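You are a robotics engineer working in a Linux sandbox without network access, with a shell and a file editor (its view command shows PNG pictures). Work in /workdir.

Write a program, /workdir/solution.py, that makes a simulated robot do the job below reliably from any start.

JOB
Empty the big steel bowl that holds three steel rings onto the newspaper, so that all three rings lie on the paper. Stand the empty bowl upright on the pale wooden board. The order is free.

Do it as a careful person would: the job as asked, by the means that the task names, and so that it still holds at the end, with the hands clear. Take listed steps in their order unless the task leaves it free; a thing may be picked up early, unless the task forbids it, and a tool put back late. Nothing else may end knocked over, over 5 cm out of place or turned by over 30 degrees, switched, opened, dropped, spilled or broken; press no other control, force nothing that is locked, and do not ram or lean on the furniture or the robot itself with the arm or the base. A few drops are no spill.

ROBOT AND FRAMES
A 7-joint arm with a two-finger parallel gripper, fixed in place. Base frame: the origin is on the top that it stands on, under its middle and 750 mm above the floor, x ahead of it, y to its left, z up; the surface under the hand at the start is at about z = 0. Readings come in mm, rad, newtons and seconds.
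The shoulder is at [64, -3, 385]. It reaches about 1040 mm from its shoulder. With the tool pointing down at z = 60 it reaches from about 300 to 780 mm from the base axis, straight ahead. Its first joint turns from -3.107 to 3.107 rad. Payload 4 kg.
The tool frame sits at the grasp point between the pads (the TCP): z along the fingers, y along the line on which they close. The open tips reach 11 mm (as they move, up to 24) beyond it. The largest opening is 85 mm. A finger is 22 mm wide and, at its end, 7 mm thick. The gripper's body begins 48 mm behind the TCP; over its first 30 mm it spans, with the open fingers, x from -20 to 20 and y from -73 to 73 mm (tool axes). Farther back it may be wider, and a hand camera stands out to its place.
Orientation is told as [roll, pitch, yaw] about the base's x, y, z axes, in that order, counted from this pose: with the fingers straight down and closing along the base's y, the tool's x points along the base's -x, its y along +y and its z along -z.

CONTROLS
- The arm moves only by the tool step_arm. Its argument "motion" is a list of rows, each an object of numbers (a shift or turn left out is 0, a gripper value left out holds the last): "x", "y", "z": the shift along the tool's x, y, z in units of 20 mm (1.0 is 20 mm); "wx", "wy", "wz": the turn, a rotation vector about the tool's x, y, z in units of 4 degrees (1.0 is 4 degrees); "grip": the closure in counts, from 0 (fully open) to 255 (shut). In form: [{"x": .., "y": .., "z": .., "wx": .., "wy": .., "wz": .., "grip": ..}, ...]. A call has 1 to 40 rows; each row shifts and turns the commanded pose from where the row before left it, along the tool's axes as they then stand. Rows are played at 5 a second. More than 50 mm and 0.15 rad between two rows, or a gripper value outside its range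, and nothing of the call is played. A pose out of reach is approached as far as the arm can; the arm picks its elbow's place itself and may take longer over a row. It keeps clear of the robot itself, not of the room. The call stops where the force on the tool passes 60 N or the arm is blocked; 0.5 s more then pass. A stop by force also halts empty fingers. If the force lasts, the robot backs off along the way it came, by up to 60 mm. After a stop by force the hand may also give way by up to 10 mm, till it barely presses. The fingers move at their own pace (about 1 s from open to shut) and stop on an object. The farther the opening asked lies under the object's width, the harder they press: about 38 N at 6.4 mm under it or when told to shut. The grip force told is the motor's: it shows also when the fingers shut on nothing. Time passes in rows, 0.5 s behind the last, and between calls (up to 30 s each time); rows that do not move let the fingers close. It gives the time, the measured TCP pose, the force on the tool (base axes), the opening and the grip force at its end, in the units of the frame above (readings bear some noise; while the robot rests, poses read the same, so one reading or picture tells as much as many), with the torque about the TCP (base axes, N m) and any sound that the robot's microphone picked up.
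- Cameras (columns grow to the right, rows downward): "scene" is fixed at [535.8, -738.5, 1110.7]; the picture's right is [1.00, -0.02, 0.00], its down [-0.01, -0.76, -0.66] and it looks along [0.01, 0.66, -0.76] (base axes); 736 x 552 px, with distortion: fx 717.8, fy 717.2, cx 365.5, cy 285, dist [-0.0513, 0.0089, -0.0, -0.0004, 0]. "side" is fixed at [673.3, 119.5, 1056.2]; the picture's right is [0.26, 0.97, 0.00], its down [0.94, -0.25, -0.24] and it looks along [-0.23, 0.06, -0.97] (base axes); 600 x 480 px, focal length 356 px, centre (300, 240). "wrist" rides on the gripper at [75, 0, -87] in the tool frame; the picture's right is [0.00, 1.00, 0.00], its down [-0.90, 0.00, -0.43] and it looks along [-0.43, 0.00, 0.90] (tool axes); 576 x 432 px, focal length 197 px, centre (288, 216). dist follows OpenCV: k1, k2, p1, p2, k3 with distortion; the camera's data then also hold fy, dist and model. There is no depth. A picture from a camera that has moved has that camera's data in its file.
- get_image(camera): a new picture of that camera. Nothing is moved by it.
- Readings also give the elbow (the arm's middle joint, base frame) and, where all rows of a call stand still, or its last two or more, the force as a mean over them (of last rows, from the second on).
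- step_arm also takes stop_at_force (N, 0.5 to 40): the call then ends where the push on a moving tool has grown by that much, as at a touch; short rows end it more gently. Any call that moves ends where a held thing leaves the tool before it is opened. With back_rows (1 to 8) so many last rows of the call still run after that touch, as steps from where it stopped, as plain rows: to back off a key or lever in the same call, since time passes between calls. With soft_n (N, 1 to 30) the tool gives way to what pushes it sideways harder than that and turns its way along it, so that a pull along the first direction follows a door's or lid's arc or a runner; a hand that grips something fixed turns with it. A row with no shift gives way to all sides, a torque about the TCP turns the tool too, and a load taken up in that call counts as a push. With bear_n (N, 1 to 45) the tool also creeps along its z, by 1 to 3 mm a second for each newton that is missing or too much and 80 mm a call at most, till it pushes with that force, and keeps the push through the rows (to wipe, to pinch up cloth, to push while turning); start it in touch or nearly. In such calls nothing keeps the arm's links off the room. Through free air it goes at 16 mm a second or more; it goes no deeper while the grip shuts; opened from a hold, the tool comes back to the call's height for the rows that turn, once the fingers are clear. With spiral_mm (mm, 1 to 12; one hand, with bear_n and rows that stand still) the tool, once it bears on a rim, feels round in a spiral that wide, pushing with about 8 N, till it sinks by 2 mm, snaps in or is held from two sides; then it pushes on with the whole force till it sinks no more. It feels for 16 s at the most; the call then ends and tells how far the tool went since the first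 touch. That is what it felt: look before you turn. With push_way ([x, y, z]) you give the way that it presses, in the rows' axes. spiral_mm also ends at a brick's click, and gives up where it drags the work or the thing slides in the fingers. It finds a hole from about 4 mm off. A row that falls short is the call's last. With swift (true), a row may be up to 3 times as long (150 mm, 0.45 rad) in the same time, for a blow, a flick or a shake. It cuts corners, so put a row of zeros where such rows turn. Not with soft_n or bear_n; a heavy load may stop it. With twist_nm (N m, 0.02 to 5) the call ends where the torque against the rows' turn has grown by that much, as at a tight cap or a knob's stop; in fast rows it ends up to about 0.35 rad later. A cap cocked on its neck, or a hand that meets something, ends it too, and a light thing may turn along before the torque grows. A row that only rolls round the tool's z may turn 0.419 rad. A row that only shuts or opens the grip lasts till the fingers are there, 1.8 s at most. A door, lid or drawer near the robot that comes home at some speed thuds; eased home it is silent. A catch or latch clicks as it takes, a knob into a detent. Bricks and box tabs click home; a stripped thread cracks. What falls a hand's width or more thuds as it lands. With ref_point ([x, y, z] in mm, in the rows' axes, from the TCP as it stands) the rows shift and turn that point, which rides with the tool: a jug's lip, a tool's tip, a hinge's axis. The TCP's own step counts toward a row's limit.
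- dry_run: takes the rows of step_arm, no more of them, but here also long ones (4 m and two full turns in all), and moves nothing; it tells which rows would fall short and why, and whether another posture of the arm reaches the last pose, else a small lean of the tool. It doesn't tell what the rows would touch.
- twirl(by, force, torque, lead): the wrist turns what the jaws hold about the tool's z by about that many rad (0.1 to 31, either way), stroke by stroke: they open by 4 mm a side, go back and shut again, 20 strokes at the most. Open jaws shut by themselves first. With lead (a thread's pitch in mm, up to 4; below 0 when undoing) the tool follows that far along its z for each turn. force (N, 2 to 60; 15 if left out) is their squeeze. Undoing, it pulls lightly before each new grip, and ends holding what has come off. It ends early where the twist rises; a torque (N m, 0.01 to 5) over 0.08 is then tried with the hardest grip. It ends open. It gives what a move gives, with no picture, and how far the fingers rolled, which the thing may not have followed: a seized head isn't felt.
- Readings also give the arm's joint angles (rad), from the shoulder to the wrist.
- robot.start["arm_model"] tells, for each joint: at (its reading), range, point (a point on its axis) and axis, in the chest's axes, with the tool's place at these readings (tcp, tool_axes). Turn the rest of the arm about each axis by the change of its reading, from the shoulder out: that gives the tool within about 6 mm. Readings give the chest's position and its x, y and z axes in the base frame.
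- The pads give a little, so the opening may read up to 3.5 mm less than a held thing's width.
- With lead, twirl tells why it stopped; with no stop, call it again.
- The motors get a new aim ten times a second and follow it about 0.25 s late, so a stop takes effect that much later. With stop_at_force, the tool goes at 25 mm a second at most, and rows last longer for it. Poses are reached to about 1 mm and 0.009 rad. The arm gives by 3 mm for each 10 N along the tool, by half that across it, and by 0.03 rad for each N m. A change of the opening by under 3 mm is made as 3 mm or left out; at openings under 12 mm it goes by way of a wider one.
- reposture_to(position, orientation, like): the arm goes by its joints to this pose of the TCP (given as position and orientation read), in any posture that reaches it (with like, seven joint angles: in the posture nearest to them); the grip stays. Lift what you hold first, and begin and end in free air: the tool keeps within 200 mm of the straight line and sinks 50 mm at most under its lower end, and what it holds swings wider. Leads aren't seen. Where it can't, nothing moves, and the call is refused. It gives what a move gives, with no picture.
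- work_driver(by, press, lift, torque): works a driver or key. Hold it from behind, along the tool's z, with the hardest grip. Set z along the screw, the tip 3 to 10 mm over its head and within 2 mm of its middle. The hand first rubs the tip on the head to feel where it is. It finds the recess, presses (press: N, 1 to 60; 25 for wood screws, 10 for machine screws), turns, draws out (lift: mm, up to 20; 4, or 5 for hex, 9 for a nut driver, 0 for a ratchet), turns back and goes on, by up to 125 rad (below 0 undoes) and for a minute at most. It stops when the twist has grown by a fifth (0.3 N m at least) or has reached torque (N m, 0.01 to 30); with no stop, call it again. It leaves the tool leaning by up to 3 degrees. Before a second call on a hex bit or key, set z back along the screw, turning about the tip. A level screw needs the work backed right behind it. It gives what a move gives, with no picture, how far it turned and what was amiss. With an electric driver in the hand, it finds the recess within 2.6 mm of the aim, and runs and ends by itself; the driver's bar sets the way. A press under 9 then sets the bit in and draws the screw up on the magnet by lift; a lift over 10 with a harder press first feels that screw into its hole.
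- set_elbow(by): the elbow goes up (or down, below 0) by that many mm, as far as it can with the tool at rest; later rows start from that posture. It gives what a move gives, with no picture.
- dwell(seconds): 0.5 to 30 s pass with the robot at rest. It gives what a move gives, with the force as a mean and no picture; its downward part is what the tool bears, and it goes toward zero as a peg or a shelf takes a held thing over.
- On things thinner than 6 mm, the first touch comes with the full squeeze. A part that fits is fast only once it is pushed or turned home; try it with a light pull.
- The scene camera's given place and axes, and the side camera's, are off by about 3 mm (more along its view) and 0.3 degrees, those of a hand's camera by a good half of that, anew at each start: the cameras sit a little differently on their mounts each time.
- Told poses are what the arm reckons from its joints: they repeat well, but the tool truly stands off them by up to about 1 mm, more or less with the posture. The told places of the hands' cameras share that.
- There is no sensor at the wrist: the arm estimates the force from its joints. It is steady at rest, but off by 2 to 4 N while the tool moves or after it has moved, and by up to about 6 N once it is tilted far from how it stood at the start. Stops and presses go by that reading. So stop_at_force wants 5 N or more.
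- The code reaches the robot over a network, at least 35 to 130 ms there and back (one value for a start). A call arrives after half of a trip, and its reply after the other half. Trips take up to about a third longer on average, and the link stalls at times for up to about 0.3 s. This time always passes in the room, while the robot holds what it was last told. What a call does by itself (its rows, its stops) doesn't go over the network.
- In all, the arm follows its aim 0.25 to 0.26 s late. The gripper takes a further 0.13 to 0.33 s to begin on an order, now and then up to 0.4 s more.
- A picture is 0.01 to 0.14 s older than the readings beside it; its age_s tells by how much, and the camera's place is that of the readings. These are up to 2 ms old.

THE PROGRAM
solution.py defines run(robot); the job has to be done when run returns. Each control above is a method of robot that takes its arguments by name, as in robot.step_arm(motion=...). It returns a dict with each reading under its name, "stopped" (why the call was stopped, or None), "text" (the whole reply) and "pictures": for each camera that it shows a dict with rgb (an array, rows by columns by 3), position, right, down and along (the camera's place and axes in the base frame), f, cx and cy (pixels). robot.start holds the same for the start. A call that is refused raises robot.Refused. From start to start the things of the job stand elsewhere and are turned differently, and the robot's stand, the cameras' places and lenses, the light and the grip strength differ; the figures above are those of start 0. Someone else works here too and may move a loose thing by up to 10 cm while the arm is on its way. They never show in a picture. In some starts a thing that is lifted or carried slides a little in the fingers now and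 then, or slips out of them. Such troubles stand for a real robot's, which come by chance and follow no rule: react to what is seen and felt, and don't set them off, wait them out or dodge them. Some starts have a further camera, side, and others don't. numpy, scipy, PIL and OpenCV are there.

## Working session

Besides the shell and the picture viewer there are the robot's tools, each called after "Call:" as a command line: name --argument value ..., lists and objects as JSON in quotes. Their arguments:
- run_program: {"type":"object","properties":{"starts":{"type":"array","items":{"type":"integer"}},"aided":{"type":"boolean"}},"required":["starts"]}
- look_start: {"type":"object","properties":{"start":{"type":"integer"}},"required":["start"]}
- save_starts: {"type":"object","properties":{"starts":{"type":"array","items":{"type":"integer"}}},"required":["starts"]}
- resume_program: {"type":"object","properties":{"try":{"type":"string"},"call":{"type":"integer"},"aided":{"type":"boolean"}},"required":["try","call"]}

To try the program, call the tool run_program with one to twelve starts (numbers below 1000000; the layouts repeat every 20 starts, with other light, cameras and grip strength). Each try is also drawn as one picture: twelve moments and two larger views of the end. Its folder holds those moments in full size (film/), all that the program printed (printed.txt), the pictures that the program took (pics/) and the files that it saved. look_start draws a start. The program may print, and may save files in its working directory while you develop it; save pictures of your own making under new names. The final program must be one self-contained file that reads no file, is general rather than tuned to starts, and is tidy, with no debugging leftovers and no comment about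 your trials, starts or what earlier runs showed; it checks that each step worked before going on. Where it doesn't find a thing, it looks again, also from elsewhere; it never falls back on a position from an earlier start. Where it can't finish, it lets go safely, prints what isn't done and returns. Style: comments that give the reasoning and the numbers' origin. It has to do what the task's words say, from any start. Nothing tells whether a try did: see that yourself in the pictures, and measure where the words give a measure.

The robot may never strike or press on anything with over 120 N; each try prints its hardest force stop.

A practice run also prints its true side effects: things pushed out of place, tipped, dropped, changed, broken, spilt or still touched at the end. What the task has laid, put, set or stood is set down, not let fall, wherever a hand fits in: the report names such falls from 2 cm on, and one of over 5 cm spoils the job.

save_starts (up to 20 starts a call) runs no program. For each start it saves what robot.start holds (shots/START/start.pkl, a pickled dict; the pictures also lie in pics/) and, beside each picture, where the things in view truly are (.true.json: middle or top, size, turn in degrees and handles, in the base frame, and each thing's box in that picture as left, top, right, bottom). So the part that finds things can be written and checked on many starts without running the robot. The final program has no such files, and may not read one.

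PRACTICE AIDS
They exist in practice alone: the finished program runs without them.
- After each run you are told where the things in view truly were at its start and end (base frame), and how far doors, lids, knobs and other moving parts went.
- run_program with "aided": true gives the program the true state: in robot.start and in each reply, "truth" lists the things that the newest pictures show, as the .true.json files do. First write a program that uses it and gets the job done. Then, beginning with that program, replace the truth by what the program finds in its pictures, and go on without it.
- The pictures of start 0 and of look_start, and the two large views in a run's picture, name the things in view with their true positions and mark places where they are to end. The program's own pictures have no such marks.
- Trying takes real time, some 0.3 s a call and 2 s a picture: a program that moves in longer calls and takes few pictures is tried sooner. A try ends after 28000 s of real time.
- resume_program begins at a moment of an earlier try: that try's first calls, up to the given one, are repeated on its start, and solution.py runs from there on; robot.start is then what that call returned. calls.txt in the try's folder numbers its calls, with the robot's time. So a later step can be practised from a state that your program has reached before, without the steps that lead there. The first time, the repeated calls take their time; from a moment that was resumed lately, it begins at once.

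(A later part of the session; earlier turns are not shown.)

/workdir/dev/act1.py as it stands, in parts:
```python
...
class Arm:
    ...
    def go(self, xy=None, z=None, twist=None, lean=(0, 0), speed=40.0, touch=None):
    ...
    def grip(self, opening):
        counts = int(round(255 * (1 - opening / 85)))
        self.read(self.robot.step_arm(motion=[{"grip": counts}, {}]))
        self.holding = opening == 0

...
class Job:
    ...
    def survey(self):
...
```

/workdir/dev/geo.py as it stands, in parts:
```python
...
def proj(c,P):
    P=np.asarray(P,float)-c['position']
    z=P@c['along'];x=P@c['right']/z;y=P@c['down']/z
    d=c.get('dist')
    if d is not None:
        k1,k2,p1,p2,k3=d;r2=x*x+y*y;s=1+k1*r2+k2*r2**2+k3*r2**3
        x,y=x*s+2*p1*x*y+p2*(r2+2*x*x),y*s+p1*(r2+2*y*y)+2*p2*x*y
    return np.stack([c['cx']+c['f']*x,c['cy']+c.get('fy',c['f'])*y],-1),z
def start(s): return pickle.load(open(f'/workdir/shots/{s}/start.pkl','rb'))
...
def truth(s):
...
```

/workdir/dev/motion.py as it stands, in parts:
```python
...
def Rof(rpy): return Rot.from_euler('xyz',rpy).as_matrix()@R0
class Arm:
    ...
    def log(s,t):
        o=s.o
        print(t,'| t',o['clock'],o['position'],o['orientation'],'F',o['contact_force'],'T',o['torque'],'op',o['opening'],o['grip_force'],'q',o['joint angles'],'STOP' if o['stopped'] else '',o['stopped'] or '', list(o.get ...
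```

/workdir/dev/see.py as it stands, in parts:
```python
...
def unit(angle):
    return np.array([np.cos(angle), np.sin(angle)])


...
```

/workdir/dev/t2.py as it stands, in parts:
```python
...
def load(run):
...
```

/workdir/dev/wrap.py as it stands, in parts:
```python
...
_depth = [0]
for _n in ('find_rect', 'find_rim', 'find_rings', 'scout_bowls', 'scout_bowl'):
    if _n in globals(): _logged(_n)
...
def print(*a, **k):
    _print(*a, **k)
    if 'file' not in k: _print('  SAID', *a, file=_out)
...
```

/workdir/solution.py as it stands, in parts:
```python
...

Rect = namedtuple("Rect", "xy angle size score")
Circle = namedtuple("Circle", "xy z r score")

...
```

Call:
run_program --starts '[3]' --aided true

```text
start 3: the program ran to its end; ended at 71 s after 27 calls; force stops 0; side effects: none; picture: runs/011_start3/film.png
truly, at the start (base frame, mm): small ring form middle [733.0, 41.0, 17.0], turned -45.0 degrees; newspaper sheet middle [474.0, -85.0, 0.0], its own corners [[265.0, -78.0, 0.0], [502.0, -292.0, 1.0], [683.0, -91.0, 0.0], [445.0, 123.0, 1.0]], 100% lying open; middle ring form middle [682.0, 99.0, 17.0], turned -45.0 degrees; big ring form middle [753.0, 117.0, 17.0], turned -45.0 degrees; big steel bowl middle [728.0, 85.0, 30.0], turned -45.0 degrees; drying board top [576.0, 332.0, 12.0], turned -44.0 degrees; drying board middle [576.0, 332.0, 6.0], turned -44.0 degrees; small clay slab middle [264.0, 202.0, 24.0]; large clay slab middle [253.0, 216.0, 11.0]; wide steel plate middle [244.0, 210.0, 10.0], turned -45.0 degrees; clay scrap middle [183.0, 479.0, 7.0]; clay spatula middle [149.0, 485.0, 24.0], turned 47.0 degrees; rough clay lump middle [296.0, 636.0, 37.0]; deep steel plate middle [223.0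, 572.0, 12.0], turned -45.0 degrees
truly, at the end (base frame, mm): small ring form middle [733.0, 41.0, 17.0], turned -45.0 degrees; newspaper sheet middle [474.0, -85.0, 0.0], its own corners [[265.0, -78.0, 0.0], [502.0, -292.0, 1.0], [683.0, -91.0, 0.0], [445.0, 123.0, 1.0]], 100% lying open; middle ring form middle [682.0, 99.0, 17.0], turned -45.0 degrees; big ring form middle [753.0, 117.0, 17.0], turned -45.0 degrees; big steel bowl middle [728.0, 85.0, 30.0], turned -45.0 degrees; drying board top [576.0, 332.0, 12.0], turned -44.0 degrees; drying board middle [576.0, 332.0, 6.0], turned -44.0 degrees; small clay slab middle [264.0, 202.0, 24.0]; large clay slab middle [253.0, 216.0, 11.0]; wide steel plate middle [244.0, 210.0, 10.0], turned -45.0 degrees; clay scrap middle [183.0, 479.0, 7.0]; rough clay lump middle [296.0, 636.0, 37.0]; deep steel plate middle [223.0, 572.0, 12.0], turned -45.0 degrees; clay spatula middle [149.0, 485.0, 24.0], turned 47.0 degrees; flat modelling stick middle [921.0, 70.0, 83.0], turned -45.0 degrees
truly, parts that move: wheel head turns from 0 (shut) to 360 (open) degrees: 0 at the start, 0 to 0 on the way, 0 at the end
80 0 -1.6 n=685 [0.0, 0.4, -0.1] [0.06, 0.12, -0.05] stopped in row 15: the force on the tool changed by as much as was ask
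46 0 -1.6 n=685 [-0.6, -1.0, -0.4] [0.27, -0.12, 0.04] stopped in row 15: the force on the tool changed by as much as was ask
46 6 -1.6 n=692 [1.1, 0.0, 0.3] [0.05, 0.25, -0.01] stopped in row 19: the force on the tool changed by as much as was ask
110 6 -1.6 n=692 [-0.3, 0.0, 0.4] [0.18, -0.11, -0.01] stopped in row 18: the force on the tool changed by as much as was ask
46 0 -2.4 n=696 [-0.6, -0.6, 0.7] [0.23, 0.14, 0.12] stopped in row 20: the force on the tool changed by as much as was ask
```

```bash
cd /workdir && cat > /tmp/probe.py <<'EOF'

def show(*a): pass
def run(robot):
    j = Job(robot); j.survey(); arm = j.arm
    n = unit(np.pi/4); t = unit(3*np.pi/4)
    s = j.board.xy @ t
    arm.grip(20)
    for nn, tw in ((678, -1.6), (688, -2.4)):
        arm.go(nn * n + s * t - 100 * n, 80, tw)
        arm.go(nn * n + s * t, 80, tw, speed=20)
        o = ''
        for z in range(104, 150, 4):
            arm.holding = True
            ok = arm.go(nn * n + s * t, z, speed=4)
            f = arm.reply['contact_force']
            o += ' %d:%.0f,%.0f,F%.0f' % (z, arm.xyz[:2] @ n, arm.xyz[2], np.linalg.norm(f))
            if not ok or np.linalg.norm(f) > 7 or abs(arm.xyz[:2] @ n - nn) > 2.5: break
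        print(nn, o)
        arm.go(z=80, speed=10)
EOF
cat dev/see.py dev/act1.py /tmp/probe.py > solution.py
```

```text
(no output)
```

Call:
run_program --starts '[3]' --aided true

```text
start 3: the program ran to its end; ended at 54 s after 25 calls; force stops 0; side effects: none; picture: runs/012_start3/film.png
truly, at the start (base frame, mm): small ring form middle [733.0, 41.0, 17.0], turned -45.0 degrees; newspaper sheet middle [474.0, -85.0, 0.0], its own corners [[265.0, -78.0, 0.0], [502.0, -292.0, 1.0], [683.0, -91.0, 0.0], [445.0, 123.0, 1.0]], 100% lying open; middle ring form middle [682.0, 99.0, 17.0], turned -45.0 degrees; big ring form middle [753.0, 117.0, 17.0], turned -45.0 degrees; big steel bowl middle [728.0, 85.0, 30.0], turned -45.0 degrees; drying board top [576.0, 332.0, 12.0], turned -44.0 degrees; drying board middle [576.0, 332.0, 6.0], turned -44.0 degrees; small clay slab middle [264.0, 202.0, 24.0]; large clay slab middle [253.0, 216.0, 11.0]; wide steel plate middle [244.0, 210.0, 10.0], turned -45.0 degrees; clay scrap middle [183.0, 479.0, 7.0]; clay spatula middle [149.0, 485.0, 24.0], turned 47.0 degrees; rough clay lump middle [296.0, 636.0, 37.0]; deep steel plate middle [223.0, 572.0, 12.0], turned -45.0 degrees
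truly, at the end (base frame, mm): small ring form middle [733.0, 41.0, 17.0], turned -45.0 degrees; newspaper sheet middle [474.0, -85.0, 0.0], its own corners [[265.0, -78.0, 0.0], [502.0, -292.0, 1.0], [683.0, -91.0, 0.0], [445.0, 123.0, 1.0]], 100% lying open; middle ring form middle [682.0, 99.0, 17.0], turned -45.0 degrees; big ring form middle [753.0, 117.0, 17.0], turned -45.0 degrees; big steel bowl middle [728.0, 85.0, 30.0], turned -45.0 degrees; drying board top [576.0, 332.0, 12.0], turned -44.0 degrees; drying board middle [576.0, 332.0, 6.0], turned -44.0 degrees; small clay slab middle [264.0, 202.0, 24.0]; large clay slab middle [253.0, 216.0, 11.0]; wide steel plate middle [244.0, 210.0, 10.0], turned -45.0 degrees; rough clay lump middle [296.0, 636.0, 37.0]; flat modelling stick middle [921.0, 70.0, 83.0], turned -45.0 degrees; deep steel plate middle [223.0, 572.0, 12.0], turned -45.0 degrees; clay scrap middle [183.0, 479.0, 7.0]; ball stylus middle [903.0, 33.0, 79.0], turned -45.0 degrees
truly, parts that move: wheel head turns from 0 (shut) to 360 (open) degrees: 0 at the start, 0 to 0 on the way, 0 at the end
678  104:678,105,F2 108:678,109,F2 112:678,112,F2 116:678,117,F2 120:678,121,F2 124:677,125,F3 128:676,127,F2 132:675,128,F2
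688  104:688,105,F1 108:688,108,F2 112:688,113,F1 116:688,117,F2 120:688,121,F2 124:688,125,F2 128:685,125,F2
```

```bash
cd /workdir && cp dev/see.py dev/see1.py && cat > dev/see.py <<'EOF'
"""Empty the steel bowl's three rings onto the newspaper and stand the bowl on the board.

The bowl starts beyond the reach of a hand that points down, so it is first carried to the
board by its near rim. Then each ring is taken out by its wall and set down on the paper:
poured rings could roll away. Every step begins with a fresh look at how things stand, so
what has slipped or has been moved is taken up again from where it then lies.

Lengths are in mm and angles in rad, in the base frame. The table top is z = 0.
"""
import itertools
from collections import namedtuple
from contextlib import suppress

import cv2
import numpy as np
from scipy.spatial.transform import Rotation

# Measured sizes of the job's things.
BOWL_R, BOWL_H = 97.0, 60.0         # middle of the rim's 4 mm wide bead, and its height
BOWL_FOOT_R, BOWL_FLOOR = 77.0, 4.0  # the flat foot's radius, and the floor's thickness
BOWL_TAPER = np.radians(5)          # how far the bowl's wall leans outward
RING_RS, RING_H = (35.0, 28.0, 21.0), 25.0  # outer radii; the walls are 2 mm thick
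BOARD_SIZE, BOARD_H = (260.0, 200.0), 12.0
PAPER_SIZE = (320.0, 270.0)

# An outline's score is about the share of it that the pictures bear out, from 0 to 1.
# Clutter and print bear out a third of a circle by chance, but little of a large rectangle.
CIRCLE_SEEN, RECT_SEEN = 0.42, 0.25

Rect = namedtuple("Rect", "xy angle size score")
Circle = namedtuple("Circle", "xy z r score")  # a level rim, z being its height


# ---------------------------------------------------------------- geometry

def unit(angle):
    return np.array([np.cos(angle), np.sin(angle)])


def bearing(xy):
    return np.arctan2(xy[1], xy[0])


def wrap(angle):
    return (angle + np.pi) % (2 * np.pi) - np.pi


def distance(a, b):
    return float(np.linalg.norm(np.subtract(a[:2], b[:2])))


def corners(rect):
    along, across = unit(rect.angle) * rect.size[0] / 2, unit(rect.angle + np.pi / 2) * rect.size[1] / 2
    return [rect.xy + i * along + j * across for i in (-1, 1) for j in (-1, 1)]


def inset(rect, xy):
    """How far a point lies inside the rectangle's nearest edge; below 0 if it is outside."""
    return min(length / 2 - abs((xy - rect.xy) @ unit(rect.angle + turn))
               for length, turn in zip(rect.size, (0, np.pi / 2)))


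def ball(centre, radius):
    ways = np.array([w for w in itertools.product((-1, 0, 1), repeat=3) if any(w)], float)
    return centre + radius * ways / np.linalg.norm(ways, axis=1, keepdims=True)


def bowl_solid(bowl):
    """Points that enclose the bowl, with 6 mm to spare."""
    return np.array([[*(bowl.xy + (BOWL_R + 6) * unit(a)), z]
                     for a in np.arange(0, 2 * np.pi, 0.2) for z in (bowl.z - BOWL_H, bowl.z + 2)])


def hand_solids(position, axes, opening):
    """Convex point sets that enclose the pads, the finger links and the gripper's body."""
    half = opening / 2
    tip = 25 - 13 * (opening / 85) ** 2.5  # the tips reach 11 mm past the TCP when open, 24 when shut
    pad = [(half - 1, tip), (half + 9, tip), (half - 1, tip - 42), (half + 12, tip - 42)]
    link = [(half - 2, tip - 36), (half + 24, tip - 36), (5, -80), (85, -80)]
    solids = [[(x, side * y, z) for y, z in outline for x in (-width, width)]
              for outline, width in ((pad, 13), (link, 21)) for side in (-1, 1)]
    solids.append(list(itertools.product((-38, 38), (-45, 45), (-48, -85))))
    return [position + np.array(solid) @ axes.T for solid in solids]


# ---------------------------------------------------------------- seeing

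NOWHERE = -5000  # the pixel given to points that a camera cannot see


def project(cam, points):
    """Pixels of base-frame points, by OpenCV's lens model."""
    rel = np.asarray(points, float) - cam["position"]
    depth = rel @ cam["along"]
    x, y = (rel @ cam[axis] / np.maximum(depth, 1.0) for axis in ("right", "down"))
    in_front = depth > 15
    if cam.get("dist") is not None:
        k1, k2, p1, p2, k3 = cam["dist"]
        r2 = x * x + y * y
        in_front &= r2 < 1.5  # far outside the picture the lens model folds back into it
        gain = 1 + r2 * (k1 + r2 * (k2 + r2 * k3))
        x, y = (x * gain + 2 * p1 * x * y + p2 * (r2 + 2 * x * x),
                y * gain + 2 * p2 * x * y + p1 * (r2 + 2 * y * y))
    uv = np.stack([cam["cx"] + cam["f"] * x, cam["cy"] + cam.get("fy", cam["f"]) * y], -1)
    return np.where(in_front[..., None], np.clip(uv, NOWHERE, -NOWHERE), NOWHERE)


def hide(cam, *solids):
    """The picture with the pixels that convex solids cover struck from its mask "free"."""
    free = cam.get("free", np.ones(cam["rgb"].shape[:2], np.uint8)).copy()
    for points in solids:
        uv = project(cam, points)
        uv = uv[uv[:, 0] > NOWHERE]
        if len(uv) > 2:
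            cv2.fillConvexPoly(free, cv2.convexHull(np.round(uv).astype(np.int32)), 0)
    return dict(cam, free=free)


class TopView:
    """A picture redrawn on the level plane at height z, in cells of `step` mm.

    What lies in that plane has its true size and place there, whichever camera saw it.
    Colours are kept as logarithms, so that their differences don't depend on the light.
    """

    def __init__(self, cam, centre, half, z, step):
        ticks = np.arange(-int(half / step), int(half / step) + 1) * step
        self.step = step
        self.xy = np.stack(np.meshgrid(centre[0] + ticks, centre[1] + ticks), -1)
        self.pixel = np.linalg.norm(np.append(centre, z) - cam["position"]) / cam["f"]
        uv = project(cam, np.dstack([self.xy, np.full(self.xy.shape[:2], z)])).astype(np.float32)
        rgb = cam["rgb"].astype(np.float32)
        if step > 1.5 * self.pixel:  # cells coarser than the pixels would alias
            rgb = cv2.GaussianBlur(rgb, (0, 0), 0.4 * step / self.pixel)
        warped = cv2.remap(rgb, uv, None, cv2.INTER_CUBIC, borderMode=cv2.BORDER_REPLICATE)
        self.log = np.log(np.maximum(warped, 0) + 8)  # the 8 grey levels damp the grain in the dark
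        seen = cv2.remap(cam["free"], uv, None, cv2.INTER_NEAREST)
        self.seen = cv2.erode(seen, np.ones((5, 5), np.uint8)).astype(np.float32)


def gradient(image, sigma):
    smooth = cv2.GaussianBlur(image, (0, 0), sigma)
    return [cv2.Sobel(smooth, cv2.CV_32F, *way, scale=1 / 8) for way in ((1, 0), (0, 1))]


def correlate(image, kernel):
    return cv2.filter2D(image, -1, kernel.astype(np.float32), borderType=cv2.BORDER_CONSTANT)


def find_rect(cams, size, z, wooden, near=None):
    """The board (wooden) or the paper: within 350 mm of `near`, or anywhere in reach.

    Both are less red than the table, so redness rises outward all round their edge. The sum
    of that outward rise over an outline equals its divergence summed over the inside, which
    one correlation gives for all places. Only wood is yellowish, which tells the two apart.
    """
    centre, half, step = ((0, 0), 1050, 5.0) if near is None else (near, 350, 3.0)
    views = [TopView(cam, centre, half, z, step) for cam in cams]
    rise_x = rise_y = misfit = 0
    for view in views:
        # log(green / blue) is over 0.3 on wood and under it on paper.
        yellow = np.clip((cv2.blur(view.log[..., 1] - view.log[..., 2], (3, 3)) - 0.3) / 0.08, -1, 1)
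        misfit = misfit + view.seen * np.maximum(-yellow if wooden else yellow, 0)
        gx, gy = gradient(view.log[..., 0] - view.log[..., 1], 1.0)
        weight = view.seen / np.sqrt(gx * gx + gy * gy + 0.012 ** 2)  # each edge above the grain counts 1
        if wooden:  # the board's edge has wood on both sides
            weight *= cv2.erode((yellow + 1) / 2, np.ones((7, 7), np.uint8))
        rise_x, rise_y = rise_x + gx * weight, rise_y + gy * weight
    count = np.maximum(sum(view.seen for view in views), 1)
    divergence = gradient(rise_x / count, 1.0)[0] + gradient(rise_y / count, 1.0)[1]
    field = divergence * step / (2 * sum(size)) - 0.7 * misfit / count * step ** 2 / np.prod(size)
    n = int(np.hypot(*size) / 2 / step) + 2
    x, y = np.meshgrid(*[np.arange(-n, n + 1) * step] * 2)

    def best_at(angle):
        c, s = unit(angle)
        inside = np.minimum(size[0] / 2 - abs(x * c + y * s), size[1] / 2 - abs(y * c - x * s))
        score = correlate(field, np.clip(inside / step + 0.5, 0, 1))
        at = np.unravel_index(score.argmax(), score.shape)
        return Rect(views[0].xy[at], angle, size, float(score[at]))

    rough = best_of(map(best_at, np.radians(np.arange(0, 180, 4))))
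    return best_of(map(best_at, rough.angle + np.radians(np.arange(-3, 4))))


def find_board(cams, bowl, near=None):
    return find_rect([hide(cam, bowl_solid(bowl)) for cam in cams], BOARD_SIZE, BOARD_H, True, near)


def find_paper(cams, near=None):
    return find_rect(cams, PAPER_SIZE, 0, False, near)


def best_of(things):
    return max(things, key=lambda thing: thing.score)


def edge_field(view):
    """The edges' directions as cos and sin of twice the angle, fading where there is only grain.

    Polished steel mirrors its surroundings, so only the run of an edge tells, not its contrast.
    """
    sigma = max(0.6, 0.5 * view.pixel / view.step)
    gx, gy = gradient(view.log.mean(-1), sigma)
    xx, yy, xy = (cv2.GaussianBlur(a, (0, 0), 1.0) for a in (gx * gx, gy * gy, gx * gy))
    energy = xx + yy + (0.02 / sigma) ** 2
    return (xx - yy) / energy * view.seen, 2 * xy / energy * view.seen


def find_circles(cams, centre, reach, z, radii, step, count):
    """For each radius, the `count` best level circles at height z that lie within `reach` of the centre."""
    views = [TopView(cam, centre, reach + 8, z, step) for cam in cams]
    cos2, sin2 = (sum(parts) for parts in zip(*map(edge_field, views)))
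    seen, places = sum(view.seen for view in views), views[0].xy
    found = []
    for r in radii:
        n = int(r / step) + 4
        x, y = np.meshgrid(*[np.arange(-n, n + 1) * step] * 2)
        band = np.exp(-0.5 * ((np.hypot(x, y) - r) / step) ** 2)
        band /= band.sum()
        turn = 2 * np.arctan2(y, x)
        score = correlate(cos2, band * np.cos(turn)) + correlate(sin2, band * np.sin(turn))
        score /= np.maximum(correlate(seen, band), 0.75 * len(views))  # a quarter may be hidden at no cost
        score[np.linalg.norm(places - centre, axis=-1) > reach - r] = -1
        found.append([])
        for _ in range(count):
            at = np.unravel_index(score.argmax(), score.shape)
            found[-1].append(Circle(places[at], z, r, float(score[at])))
            score[np.linalg.norm(places - places[at], axis=-1) < r / 5] = -1
    return found


def find_rings(cams, centre, reach, floor, radii=RING_RS, step=0.7):
    """The rings that lie on a floor of that height within `reach` of the centre.

    A ring's foot and the reflections in its wall look like a smaller ring inside it,
    so the rings are chosen together: none inside another, and best none across another.
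    """
    circles = find_circles(cams, centre, reach, floor + RING_H, [r - 1 for r in radii], step, 6)
    options = [[None] + [c._replace(r=r) for c in some] for r, some in zip(radii, circles)]

    def worth(rings):
        total = sum(ring.score - CIRCLE_SEEN for ring in rings)
        for a, b in itertools.combinations(rings, 2):
            apart = distance(a.xy, b.xy)
            total -= (apart < abs(a.r - b.r) + 5) + 0.1 * (apart < a.r + b.r - 3)
        return total

    return max(([ring for ring in choice if ring] for choice in itertools.product(*options)), key=worth)


def find_rim(cams, near):
    """The bowl's rim within 130 mm of `near`, whether it stands on the table, the board or both."""
    return best_of(find_circles(cams, near, BOWL_R + 130, z, [BOWL_R], 1.2, 1)[0][0]
                   for z in BOWL_H + np.linspace(0, BOARD_H, 4))


def scout_bowl(cams):
    """The bowl anywhere in reach. Other round things are as wide, so half its score is for its rings."""
    bowls = []
    for cam in cams:
        for rim in find_circles([cam], (0, 0), 1100, BOWL_H, [BOWL_R], 2.5, 6)[0]:
            rings = find_rings([cam], rim.xy, BOWL_R, BOWL_FLOOR, step=1.2)
            bowls.append(rim._replace(score=(rim.score + sum(ring.score for ring in rings) / 3) / 2))
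    return best_of(bowls)
EOF
cat > dev/t1.py <<'EOF'
import sys,time;sys.path.insert(0,'/workdir/dev')
from geo import start,truth
from see import *
from motion import Rof
from multiprocessing import Pool
cv2.setNumThreads(1)
def one(s):
    st=start(s);T=truth(s);P=st['pictures']
    pos,ax=np.array(st['position']),Rof(st['orientation'])
    cams=[]
    for name,cam in P.items():
        solids=hand_solids(pos,ax,st['opening'])
        if name!='wrist':
            j=[pos-100*ax[:,2],pos-310*ax[:,2],np.array(st['elbow']),np.array([64.,0,385])]
            solids+=[np.vstack([ball(a,55),ball(b,55)]) for a,b in zip(j,j[1:])]+[ball(pos+ax@[70,0,-115],50)]
        cams.append(hide(cam,*solids))
    t=time.time()
    b=scout_bowl(cams);bo=find_board(cams,b);pa=find_paper(cams)
    o=f'{s:3d} {len(cams)} bowl e={distance(b.xy,T["bowl"]):3.0f} s={b.score:.2f}'
    for nm,r in (('board',bo),('paper',pa)):
        o+=f' {nm} e={distance(r.xy,T[nm][0]):3.0f} a={(np.degrees(r.angle-T[nm][1])+90)%180-90:3.0f} s={r.score:.2f}'
    return o+' %.1fs'%(time.time()-t),b.score,bo.score,pa.score,distance(b.xy,T["bowl"]),distance(bo.xy,T['board'][0]),distance(pa.xy,T['paper'][0])
if __name__=='__main__':
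    with Pool(4) as p: R=p.map(one,range(int(sys.argv[1]),int(sys.argv[2])))
    A=np.array([r[1:] for r in R]);print('min scores',A[:,:3].min(0).round(2),'max err',A[:,3:].max(0).round())
    for r in R:
        if r[1]<0.6 or r[2]<0.4 or r[3]<0.55 or max(r[4:])>14: print(r[0])
    print(R[0][0])
EOF
nproc; time python3 dev/t1.py 0 60
```

```text
2
min scores [0.69 0.46 0.74] max err [10. 10.  7.]
  0 3 bowl e=  8 s=0.75 board e=  6 a=  1 s=0.66 paper e=  1 a=  0 s=0.91 5.6s
real	1m34.966s
user	2m45.127s
sys	0m8.582s
```

```bash
cd /workdir && cat > dev/act.py <<'EOF'


# ---------------------------------------------------------------- moving

# heading: the way the wrist camera stands out from the tool. lean: the way the tool's top
# is tipped from upright, as a level vector whose length is the angle.
Pose = namedtuple("Pose", "xyz heading lean")

FINGERTIP = 24.0  # how far nearly shut fingers reach past the TCP
EMPTY = 1.5       # fingers shut on nothing read 0, on a ring's wall or the bowl's 3 and more
TOUCH = 8.0       # N: twice the error of the force reading in motion
# The TCP's height for work over the bowl: the fingertips clear its rim on the board (72),
# and the wrist passes under the window sill, which it meets with the TCP at 124.
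OVER_BOWL = 108.0


class Hitch(Exception):
    """A step has not worked; the job goes on from a new look."""


def tipping(lean):
    return Rotation.from_rotvec([-lean[1], lean[0], 0]).as_matrix()


def tool_axes(heading, lean=(0, 0)):
    c, s = unit(heading)
    return tipping(lean) @ np.array([[c, s, 0], [s, -c, 0], [0, 0, -1]])


def rows_through(poses):
    """step_arm's rows: shifts in units of 20 mm and turns in units of 4 degrees, in the tool's axes."""
    rows = []
    for a, b in zip(poses, poses[1:]):
        back = tool_axes(a.heading, a.lean).T
        shift = back @ (b.xyz - a.xyz) / 20
        turn = Rotation.from_matrix(back @ tool_axes(b.heading, b.lean)).as_rotvec() / np.radians(4)
        rows.append(dict(zip(("x", "y", "z", "wx", "wy", "wz"), map(float, [*shift, *turn]))))
    return rows


class Arm:
    """Checked moves in the base frame.

    The hand's turn is given as its twist: its heading, counted from the line out from the
    base. That is about the last joint's angle, so twists within 3 rad keep off its stops.
    """

    def __init__(self, robot):
        self.robot = robot
        self.holding = False
        self.read(robot.start)
        self.aim = self.measured()

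    def read(self, reply):
        self.reply = reply
        self.xyz = np.array(reply["position"], float)
        self.axes = Rotation.from_euler("xyz", reply["orientation"]).as_matrix() @ np.diag([-1, 1, -1])
        self.opening = reply["opening"]

    def measured(self):
        up = -self.axes[:, 2]
        lean = up[:2] / np.sinc(np.arccos(min(up[2], 1.0)) / np.pi)
        heading = bearing((tipping(lean).T @ self.axes)[:, 0])
        about = bearing(self.xyz) + self.reply["joint angles"][6]
        return Pose(self.xyz, about + wrap(heading - about), lean)

    def go(self, xy=None, z=None, twist=None, lean=None, speed=200, touch=None):
        """Moves straight at `speed` mm/s; what is left out stays. True if a touch of `touch` N ended it."""
        start = self.aim
        xyz = np.append(start.xyz[:2] if xy is None else xy, start.xyz[2] if z is None else z)
        twist = start.heading - bearing(start.xyz) if twist is None else twist
        goal = Pose(xyz, bearing(xyz) + twist, start.lean if lean is None else np.array(lean, float))
        # Five rows a second, each under the limit of 0.15 rad. Easing in and out takes half as long again.
        turn = abs(goal.heading - start.heading) + np.linalg.norm(goal.lean - start.lean)
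        count = max(5 * np.linalg.norm(goal.xyz - start.xyz) / speed, turn / 0.13, 1)
        t = np.linspace(0, 1, int(np.ceil(count if touch else 1.5 * count)) + 1)
        shares = t if touch else t * t * (3 - 2 * t)
        rows = rows_through([Pose(*(a + (b - a) * s for a, b in zip(start, goal))) for s in shares])
        guard = {"stop_at_force": touch} if touch else {}
        for first in range(0, len(rows), 40):
            self.read(self.robot.step_arm(motion=rows[first:first + 40], **guard))
            stopped = self.reply["stopped"]
            if stopped:
                break
        arrived = not stopped and np.linalg.norm(self.xyz - goal.xyz) < 6
        # A call's rows count from where the tool is, but with a load from the last aim, under which it sags.
        self.aim = goal if arrived and self.holding else self.measured()
        if self.holding and (self.opening < EMPTY or "left the tool" in (stopped or "")):
            raise Hitch("the load slipped out of the fingers")
        if not arrived and not (touch and stopped):
            raise Hitch("the arm did not get to its aim")
        return not arrived

    def back_off(self, z):
        """Rises along the tool's own axis, so that leaning fingers don't brush what they held."""
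        self.go(self.aim.xyz[:2] + self.aim.lean * (z - self.aim.xyz[2]), z, speed=100)

    def straighten(self, twist):
        """Takes that twist by the joints, with the elbow straight above the line out from the base."""
        q, out = self.reply["joint angles"], float(bearing(self.xyz))
        self.read(self.robot.reposture_to(position=self.xyz.tolist(),
                                          orientation=[0.0, 0.0, float(wrap(out + twist + np.pi))],
                                          like=[out, q[1], 0.0, q[3], 0.0, q[5], float(twist)]))
        self.aim = self.measured()
        if self.reply["stopped"]:
            raise Hitch("the arm could not change its posture")

    def draw_back(self):
        """High up and near the base: clear of all things, with a view of the whole table."""
        self.go(430 * unit(bearing(self.xyz)), 300, lean=(0, 0))

    def open(self, width):
        self.holding = False
        self.read(self.robot.step_arm(motion=[{"grip": int(round(255 * (1 - width / 85)))}, {}]))

    def pinch(self):
        self.open(0)
        self.holding = True
        if self.opening < EMPTY:
            raise Hitch("the fingers shut on nothing")

    def let_go(self):
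        """After a hitch: sets down what is still held, and rises clear."""
        with suppress(Hitch, self.robot.Refused):
            if self.holding and self.opening >= EMPTY:
                self.go(z=FINGERTIP + 2, speed=15, touch=TOUCH)
        with suppress(Hitch, self.robot.Refused):
            if self.holding:
                self.open(28)
            if self.xyz[2] < OVER_BOWL:
                self.back_off(OVER_BOWL)

    def picture(self, name="wrist"):
        """A new picture, with the robot itself masked out."""
        solids = hand_solids(self.xyz, self.axes, self.opening)
        if name != "wrist":  # the arm as 110 mm thick rods from hand to shoulder, and the wrist camera
            joints = [self.xyz - 100 * self.axes[:, 2], self.xyz - 310 * self.axes[:, 2],
                      np.array(self.reply["elbow"]), np.array(self.reply["chest position"])]
            solids += [np.vstack([ball(a, 55), ball(b, 55)]) for a, b in zip(joints, joints[1:])]
            solids.append(ball(self.xyz + self.axes @ [70, 0, -115], 50))
        return hide(self.robot.get_image(camera=name)["pictures"][name], *solids)

    def all_pictures(self):
        return [self.picture(name) for name in self.robot.start["pictures"]]


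# ---------------------------------------------------------------- the job

LOOK_HIGH = 190.0  # from here the wrist camera takes in the whole board or paper
RING_HANG = 30.0   # a held ring's foot under the TCP: the fingertips stay 6 mm above its floor


def rim_hold(centre):
    """Where the bowl is pinched, on its rim's nearest point, and the tool's lean there.

    Leaning with the wall makes the bowl hang level. Past the upright tool's reach it has to
    lean more, about the wrist 310 mm above the TCP, and the bowl then tips a little.
    """
    out = unit(bearing(centre))
    hold = centre - (BOWL_R - 2) * out
    return hold, -(BOWL_TAPER + np.clip((np.linalg.norm(hold) - 770) / 310, 0, 0.3)) * out


class Job:
    def __init__(self, robot):
        self.arm = Arm(robot)
        self.bowl = self.board = self.paper = None
        self.side = 1.0           # which way the wrist camera is turned: toward the paper's side
        self.surveyed = False     # the three things' places are known
        self.bowl_stands = False  # the bowl was seen on the board
        self.on_paper = []        # the rings last seen on or by the paper
        self.laid = []            # those of them that lie well

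    # ---- looking

    def confirm(self, name, thing):
        """Passes on what was seen well enough; else the whole table has to be searched again."""
        if thing.score < (RECT_SEEN if isinstance(thing, Rect) else CIRCLE_SEEN):
            self.surveyed = False
            raise Hitch(f"the {name} is not to be seen where it was")
        return thing

    def lookouts(self):
        """Ever more pictures of the table: as the arm stands, then drawn back and facing either way."""
        cams = self.arm.all_pictures()
        if self.bowl is None:  # the same kind of view has already misled once otherwise
            yield cams
        for twist in (-np.pi / 2, np.pi / 2):
            self.arm.open(85)
            self.arm.draw_back()
            self.arm.straighten(twist)
            cams = cams + self.arm.all_pictures()
            yield cams

    def survey(self):
        for cams in self.lookouts():
            # Once rings have left the bowl they no longer vouch for it, but its place is known.
            bowl = find_rim(cams, self.bowl.xy) if self.laid else scout_bowl(cams)
            board, paper = find_board(cams, bowl), find_paper(cams)
            if bowl.score >= CIRCLE_SEEN and min(board.score, paper.score) >= RECT_SEEN:
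                break
        else:
            raise Hitch("the bowl, the board and the paper are not all to be seen")
        self.bowl, self.board, self.paper = bowl, board, paper
        self.side = np.copysign(1.0, wrap(bearing(paper.xy) - bearing(board.xy)))
        self.arm.go(paper.xy, 250, lean=(0, 0))  # the freest place for a change of posture
        self.arm.straighten(self.side * np.pi / 2)
        self.surveyed, self.bowl_stands = True, False

    def two_views(self, centre, z):
        """Two wrist pictures of a place, 60 mm apart: true rims agree in them, reflections don't.

        The camera stands out 75 mm and looks back at the fingers. With the TCP 40 mm behind
        the place, that lies midway between the picture's edge and the open fingertips.
        """
        out, twist = bearing(centre), self.side * 1.15
        if self.arm.opening < 80:
            self.arm.open(85)
        cams = []
        for nearer in (85, 25):
            self.arm.go(centre - 40 * unit(out + twist) - nearer * unit(out), z, twist, (0, 0))
            cams.append(self.arm.picture())
        return cams

    def check_bowl(self):
        """Looks at the board, from the side away from the sill, and notes whether the bowl stands on it."""
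        self.arm.go(self.board.xy - 110 * unit(bearing(self.board.xy)), LOOK_HIGH, self.side * 1.2, (0, 0))
        self.arm.open(85)
        cams = [self.arm.picture()]
        if inset(self.board, self.bowl.xy) > -BOWL_FOOT_R:
            self.bowl = self.confirm("bowl", find_rim(cams, self.bowl.xy))
        self.board = self.confirm("board", find_board(cams, self.bowl, self.board.xy))
        self.bowl_stands = inset(self.board, self.bowl.xy) > BOWL_FOOT_R - 5  # 5 mm: the error of seeing

    def check_paper(self):
        """Notes the rings that lie well: 5 mm and more inside the paper, and across no other."""
        cams = self.two_views(self.paper.xy, LOOK_HIGH)
        self.paper = self.confirm("paper", find_paper(cams, self.paper.xy))
        self.on_paper = find_rings(cams, self.paper.xy, 220, 0)
        self.laid = []
        for ring in sorted(self.on_paper, key=lambda ring: -ring.score):
            if inset(self.paper, ring.xy) > ring.r + 5 and gap(ring.xy, ring.r, self.laid) > -4:
                self.laid.append(ring)

    def rings_in_bowl(self):
        cams = self.two_views(self.bowl.xy, OVER_BOWL)
        was, self.bowl = self.bowl, self.confirm("bowl", find_rim(cams, self.bowl.xy))
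        if distance(was.xy, self.bowl.xy) > 15:
            self.bowl_stands = False
            raise Hitch("the bowl has moved")
        return find_rings(cams, self.bowl.xy, BOWL_R - 5, BOARD_H + BOWL_FLOOR)

    def stray_rings(self):
        """Searches for rings that are neither in the bowl nor well on the paper, along their way there."""
        missing = set(RING_RS) - {ring.r for ring in self.laid}
        start = self.board.xy - 60 * unit(bearing(self.board.xy))
        for share in (0.0, 0.35, 0.7, 1.0, 1.3):
            centre = start + share * (self.paper.xy - start)
            cams = [hide(cam, bowl_solid(self.bowl)) for cam in self.two_views(centre, LOOK_HIGH)]
            rings = [ring for floor in (0, BOARD_H) for ring in find_rings(cams, centre, 260, floor)
                     if (inset(self.board, ring.xy) > 0) == (floor > 0)]
            if any(ring.r in missing for ring in rings):
                return rings
        raise Hitch("a ring is not to be found")

    # ---- the bowl

    def bowl_place(self):
        """The board's middle, 8 mm toward the robot: a wall behind leaves the hand little room."""
        across = unit(self.board.angle + np.pi / 2)
        return self.board.xy - np.copysign(8, across @ self.board.xy) * across

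    def take_bowl(self):
        arm, twist = self.arm, self.side * np.pi / 2  # the fingers close along the line from the base
        for _ in range(4):  # till the rim is seen right under the hand
            hold, lean = rim_hold(self.bowl.xy)
            arm.go(hold + 55 * lean, OVER_BOWL + 5, twist, lean)
            was, self.bowl = self.bowl, self.confirm("bowl", find_rim([arm.picture()], self.bowl.xy))
            if distance(was.xy, self.bowl.xy) < 15:
                break
        else:
            raise Hitch("the bowl does not stay in its place")
        # With the TCP 5 mm under the rim the pads hold 29 mm of wall and stop 2 mm above the rings.
        hold, lean = rim_hold(self.bowl.xy)
        arm.open(28)
        arm.go(hold + 40 * lean, self.bowl.z + 35, twist, lean)
        if arm.go(hold, self.bowl.z - 5, speed=25, touch=TOUCH) and arm.xyz[2] > self.bowl.z + 8:
            raise Hitch("the fingers met the bowl's rim")
        arm.pinch()

    def carry_bowl(self):
        arm = self.arm
        self.take_bowl()
        on_table = arm.aim.xyz[2] - (self.bowl.z - BOWL_H)  # the TCP's height with the foot at z = 0
        lift = BOARD_H + 20
        arm.go(z=on_table + lift, speed=60)
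        for _ in range(4):  # till the board is seen under the bowl
            place = self.bowl_place()
            hold, lean = rim_hold(place)
            try:
                arm.go(hold, lean=lean, speed=125)
            finally:  # wherever the move has ended, the bowl is there
                self.bowl = self.bowl._replace(xy=arm.xyz[:2] + (BOWL_R - 2) * unit(bearing(arm.xyz)))
            # The bowl hides most of the board now, so only a clear and large shift is believed.
            board = find_board(arm.all_pictures(), self.bowl._replace(z=BOWL_H + lift), self.board.xy)
            if board.score < RECT_SEEN or distance(board.xy, self.board.xy) < 20:
                break
            self.board = board
        # The bowl may have slid in the fingers: go down till it is felt to stand.
        if not arm.go(z=on_table - 10, speed=10, touch=TOUCH):
            raise Hitch("the bowl has met nothing to stand on")
        arm.open(28)
        arm.back_off(OVER_BOWL)

    # ---- the rings

    def pinch_worth(self, ring, twist, outward, rings, known):
        """How good a pinch on a ring's wall is, in mm of room."""
        ahead = unit(bearing(ring.xy) + twist)
        spot = ring.xy + (ring.r - 1) * outward

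        def outline(aheads, outwards):
            return np.array([spot + a * ahead + b * outward for a in aheads for b in outwards])

        # The outer finger at an opening of 20 mm, the links at the rim's height, and above them
        # the gripper's body, the wrist and the camera.
        finger, links = outline((-11, 0, 11), (2, 10, 18)), outline((-14, 14), (-42, 0, 42))
        above = [*outline((-20, 20), (-73, 73)), *outline((-50, 105), (-30, 30))]
        low, high = (np.linalg.norm(points - self.bowl.xy, axis=1) for points in (finger, links))
        if distance(ring.xy, self.bowl.xy) < BOWL_R:  # the bowl's inner radius is 86 down there, 94 on top
            room = min(86 - low.max(), 94 - high.max())
        else:
            room = min(low.min() - 92, high.min() - 101)
        room = min(room, 14, *(gap(xy, 0, [other for other in rings if other is not ring]) for xy in finger))
        overhang = -min(0, *(cv2.pointPolygonTest(known, tuple(map(float, xy)), True) for xy in above))
        # Ties go to a wrist near its usual twist, and to the ring that need pass over no other.
        return room - overhang - abs(abs(twist) - np.pi / 2) - distance(ring.xy, self.paper.xy) / 15

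    def plan_pinch(self, rings):
        """The ring to take, the twist for it, and the way from its middle to the pinch."""
        # No wall stands between the base, the paper and the board.
        known = cv2.convexHull(np.array([(0, 0), *corners(self.paper), *corners(self.board)], np.float32))
        wanted = [ring for ring in rings if gap(ring.xy, 0, self.laid) > 5 - ring.r]
        plans = [(ring, twist, sign * unit(bearing(ring.xy) + twist + np.pi / 2))
                 for ring in wanted for twist in self.side * np.arange(0.9, 2.65, 0.1) for sign in (-1, 1)]
        return max(plans, key=lambda plan: self.pinch_worth(*plan, rings, known))

    def take_ring(self, rings):
        """Pinches one of the rings by its wall; gives it and its middle in the tool's axes."""
        arm = self.arm
        ring, twist, outward = self.plan_pinch(rings)
        heading, floor = bearing(ring.xy) + twist, ring.z - RING_H

        def over_wall(z, **how):
            xy = ring.xy + (ring.r - 1) * outward
            return arm.go(xy, z, heading - bearing(xy), **how)

        arm.open(20)  # 9 mm to either side of the wall
        over_wall(OVER_BOWL)
        if over_wall(ring.z + FINGERTIP + 12, speed=25, touch=TOUCH):
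            raise Hitch("the hand met something above the ring")
        close = find_rings([arm.picture()], ring.xy, ring.r + 10, floor, [ring.r])
        if not close:
            raise Hitch("the ring is not where it was")
        ring = close[0]
        over_wall(ring.z + FINGERTIP + 6)
        if over_wall(floor + RING_HANG, speed=25, touch=TOUCH) and arm.xyz[2] > ring.z + FINGERTIP - 8:
            raise Hitch("the fingers met the ring's edge")
        arm.pinch()
        return ring, arm.axes.T @ np.append(ring.xy - arm.xyz[:2], 0)

    def free_spot(self, ring):
        """A place 55 mm from the paper's middle, 25 mm from other rings, as far from the bowl as can be.

        Three rings fit on that circle with room for a finger, and later ones pass over none.
        """
        others = [other for other in self.on_paper if other.r != ring.r]
        spots = [self.paper.xy + 55 * unit(a) for a in np.radians(np.arange(0, 360, 10))]
        return max(spots, key=lambda xy: (min(gap(xy, ring.r, others), 25), distance(xy, self.bowl.xy)))

    def move_ring(self, rings):
        arm = self.arm
        ring, middle = self.take_ring(rings)
        if distance(ring.xy, self.bowl.xy) < 200:  # 14 mm over the rim, till the ring is past bowl and board
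            arm.go(z=self.bowl.z + 14 + RING_HANG, speed=100)
            arm.go(self.bowl.xy + 200 * unit(bearing(self.paper.xy - self.bowl.xy)), speed=150)
        arm.go(z=RING_H + 13 + RING_HANG, speed=150)  # no higher than it takes to clear the other rings
        twist = self.side * 2.2  # the camera stays over the near part of the table
        for _ in range(4):  # till the paper is seen under the ring
            spot = self.free_spot(ring)
            arm.go(spot - (tool_axes(bearing(spot) + twist) @ middle)[:2], twist=twist, speed=150)
            paper = find_paper(arm.all_pictures(), self.paper.xy)
            if paper.score < RECT_SEEN or distance(paper.xy, self.paper.xy) < 20:
                break
            self.paper = paper
        # Pressing would drag the paper, so the aim is a bare touch; a ring that has slid stops sooner.
        arm.go(z=RING_HANG + 1, speed=15, touch=TOUCH - 2)
        arm.open(20)
        arm.back_off(OVER_BOWL)

    # ---- the whole

    def step(self):
        """Looks, and does the next thing that is missing. True once nothing is."""
        if not self.surveyed:
            self.survey()
        if not self.bowl_stands:
            self.check_bowl()
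        if not self.bowl_stands:
            self.carry_bowl()
            return False
        self.check_paper()
        rings = self.rings_in_bowl()
        if rings or len(self.laid) < len(RING_RS):
            self.move_ring(rings or self.stray_rings())
            return False
        self.check_bowl()
        return self.bowl_stands


def gap(xy, r, rings):
    """The room between a circle and the nearest of these rings; below 0 if they overlap."""
    return min([np.inf] + [distance(xy, ring.xy) - ring.r - r for ring in rings])


def run(robot):
    job = Job(robot)
    for _ in range(16):  # five steps do the job; the rest are for hitches
        try:
            if job.step():
                print("Done: the three rings lie on the paper and the empty bowl stands on the board.")
                break
        except (Hitch, robot.Refused) as why:
            print(f"Looking again: {why}.")
            job.arm.let_go()
    else:
        print(f"Not done: {len(job.laid)} of 3 rings were seen to lie on the paper, and the bowl was",
              "seen" if job.bowl_stands else "not seen", "to stand on the board.")
    with suppress(Hitch, robot.Refused):
        job.arm.draw_back()
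EOF
python3 - <<'EOF'
import pickle
st=pickle.load(open('/workdir/shots/0/start.pkl','rb'));print([k for k in st]); print(list(st['pictures']))
L=pickle.load(open('/workdir/runs/008_start3/log.pkl','rb'));print(list(L[1][1]))
EOF
sed -i "s/for _n in ('find_rect', 'find_rim', 'find_rings', 'scout_bowls', 'scout_bowl')/for _n in ('find_board', 'find_paper', 'find_rim', 'find_rings', 'scout_bowl')/" dev/wrap.py
cat dev/see.py dev/act.py dev/wrap.py > solution.py; python3 -c "import ast;ast.parse(open('/workdir/solution.py').read())"
```

```text
['stopped', 'text', 'clock', 'position', 'orientation', 'contact_force', 'torque', 'opening', 'grip_force', 'joint angles', 'elbow', 'chest position', 'chest axes', 'pictures', 'arm_model']
['scene', 'wrist', 'side']
['stopped', 'text', 'taken', 'truth', 'pictures']
```

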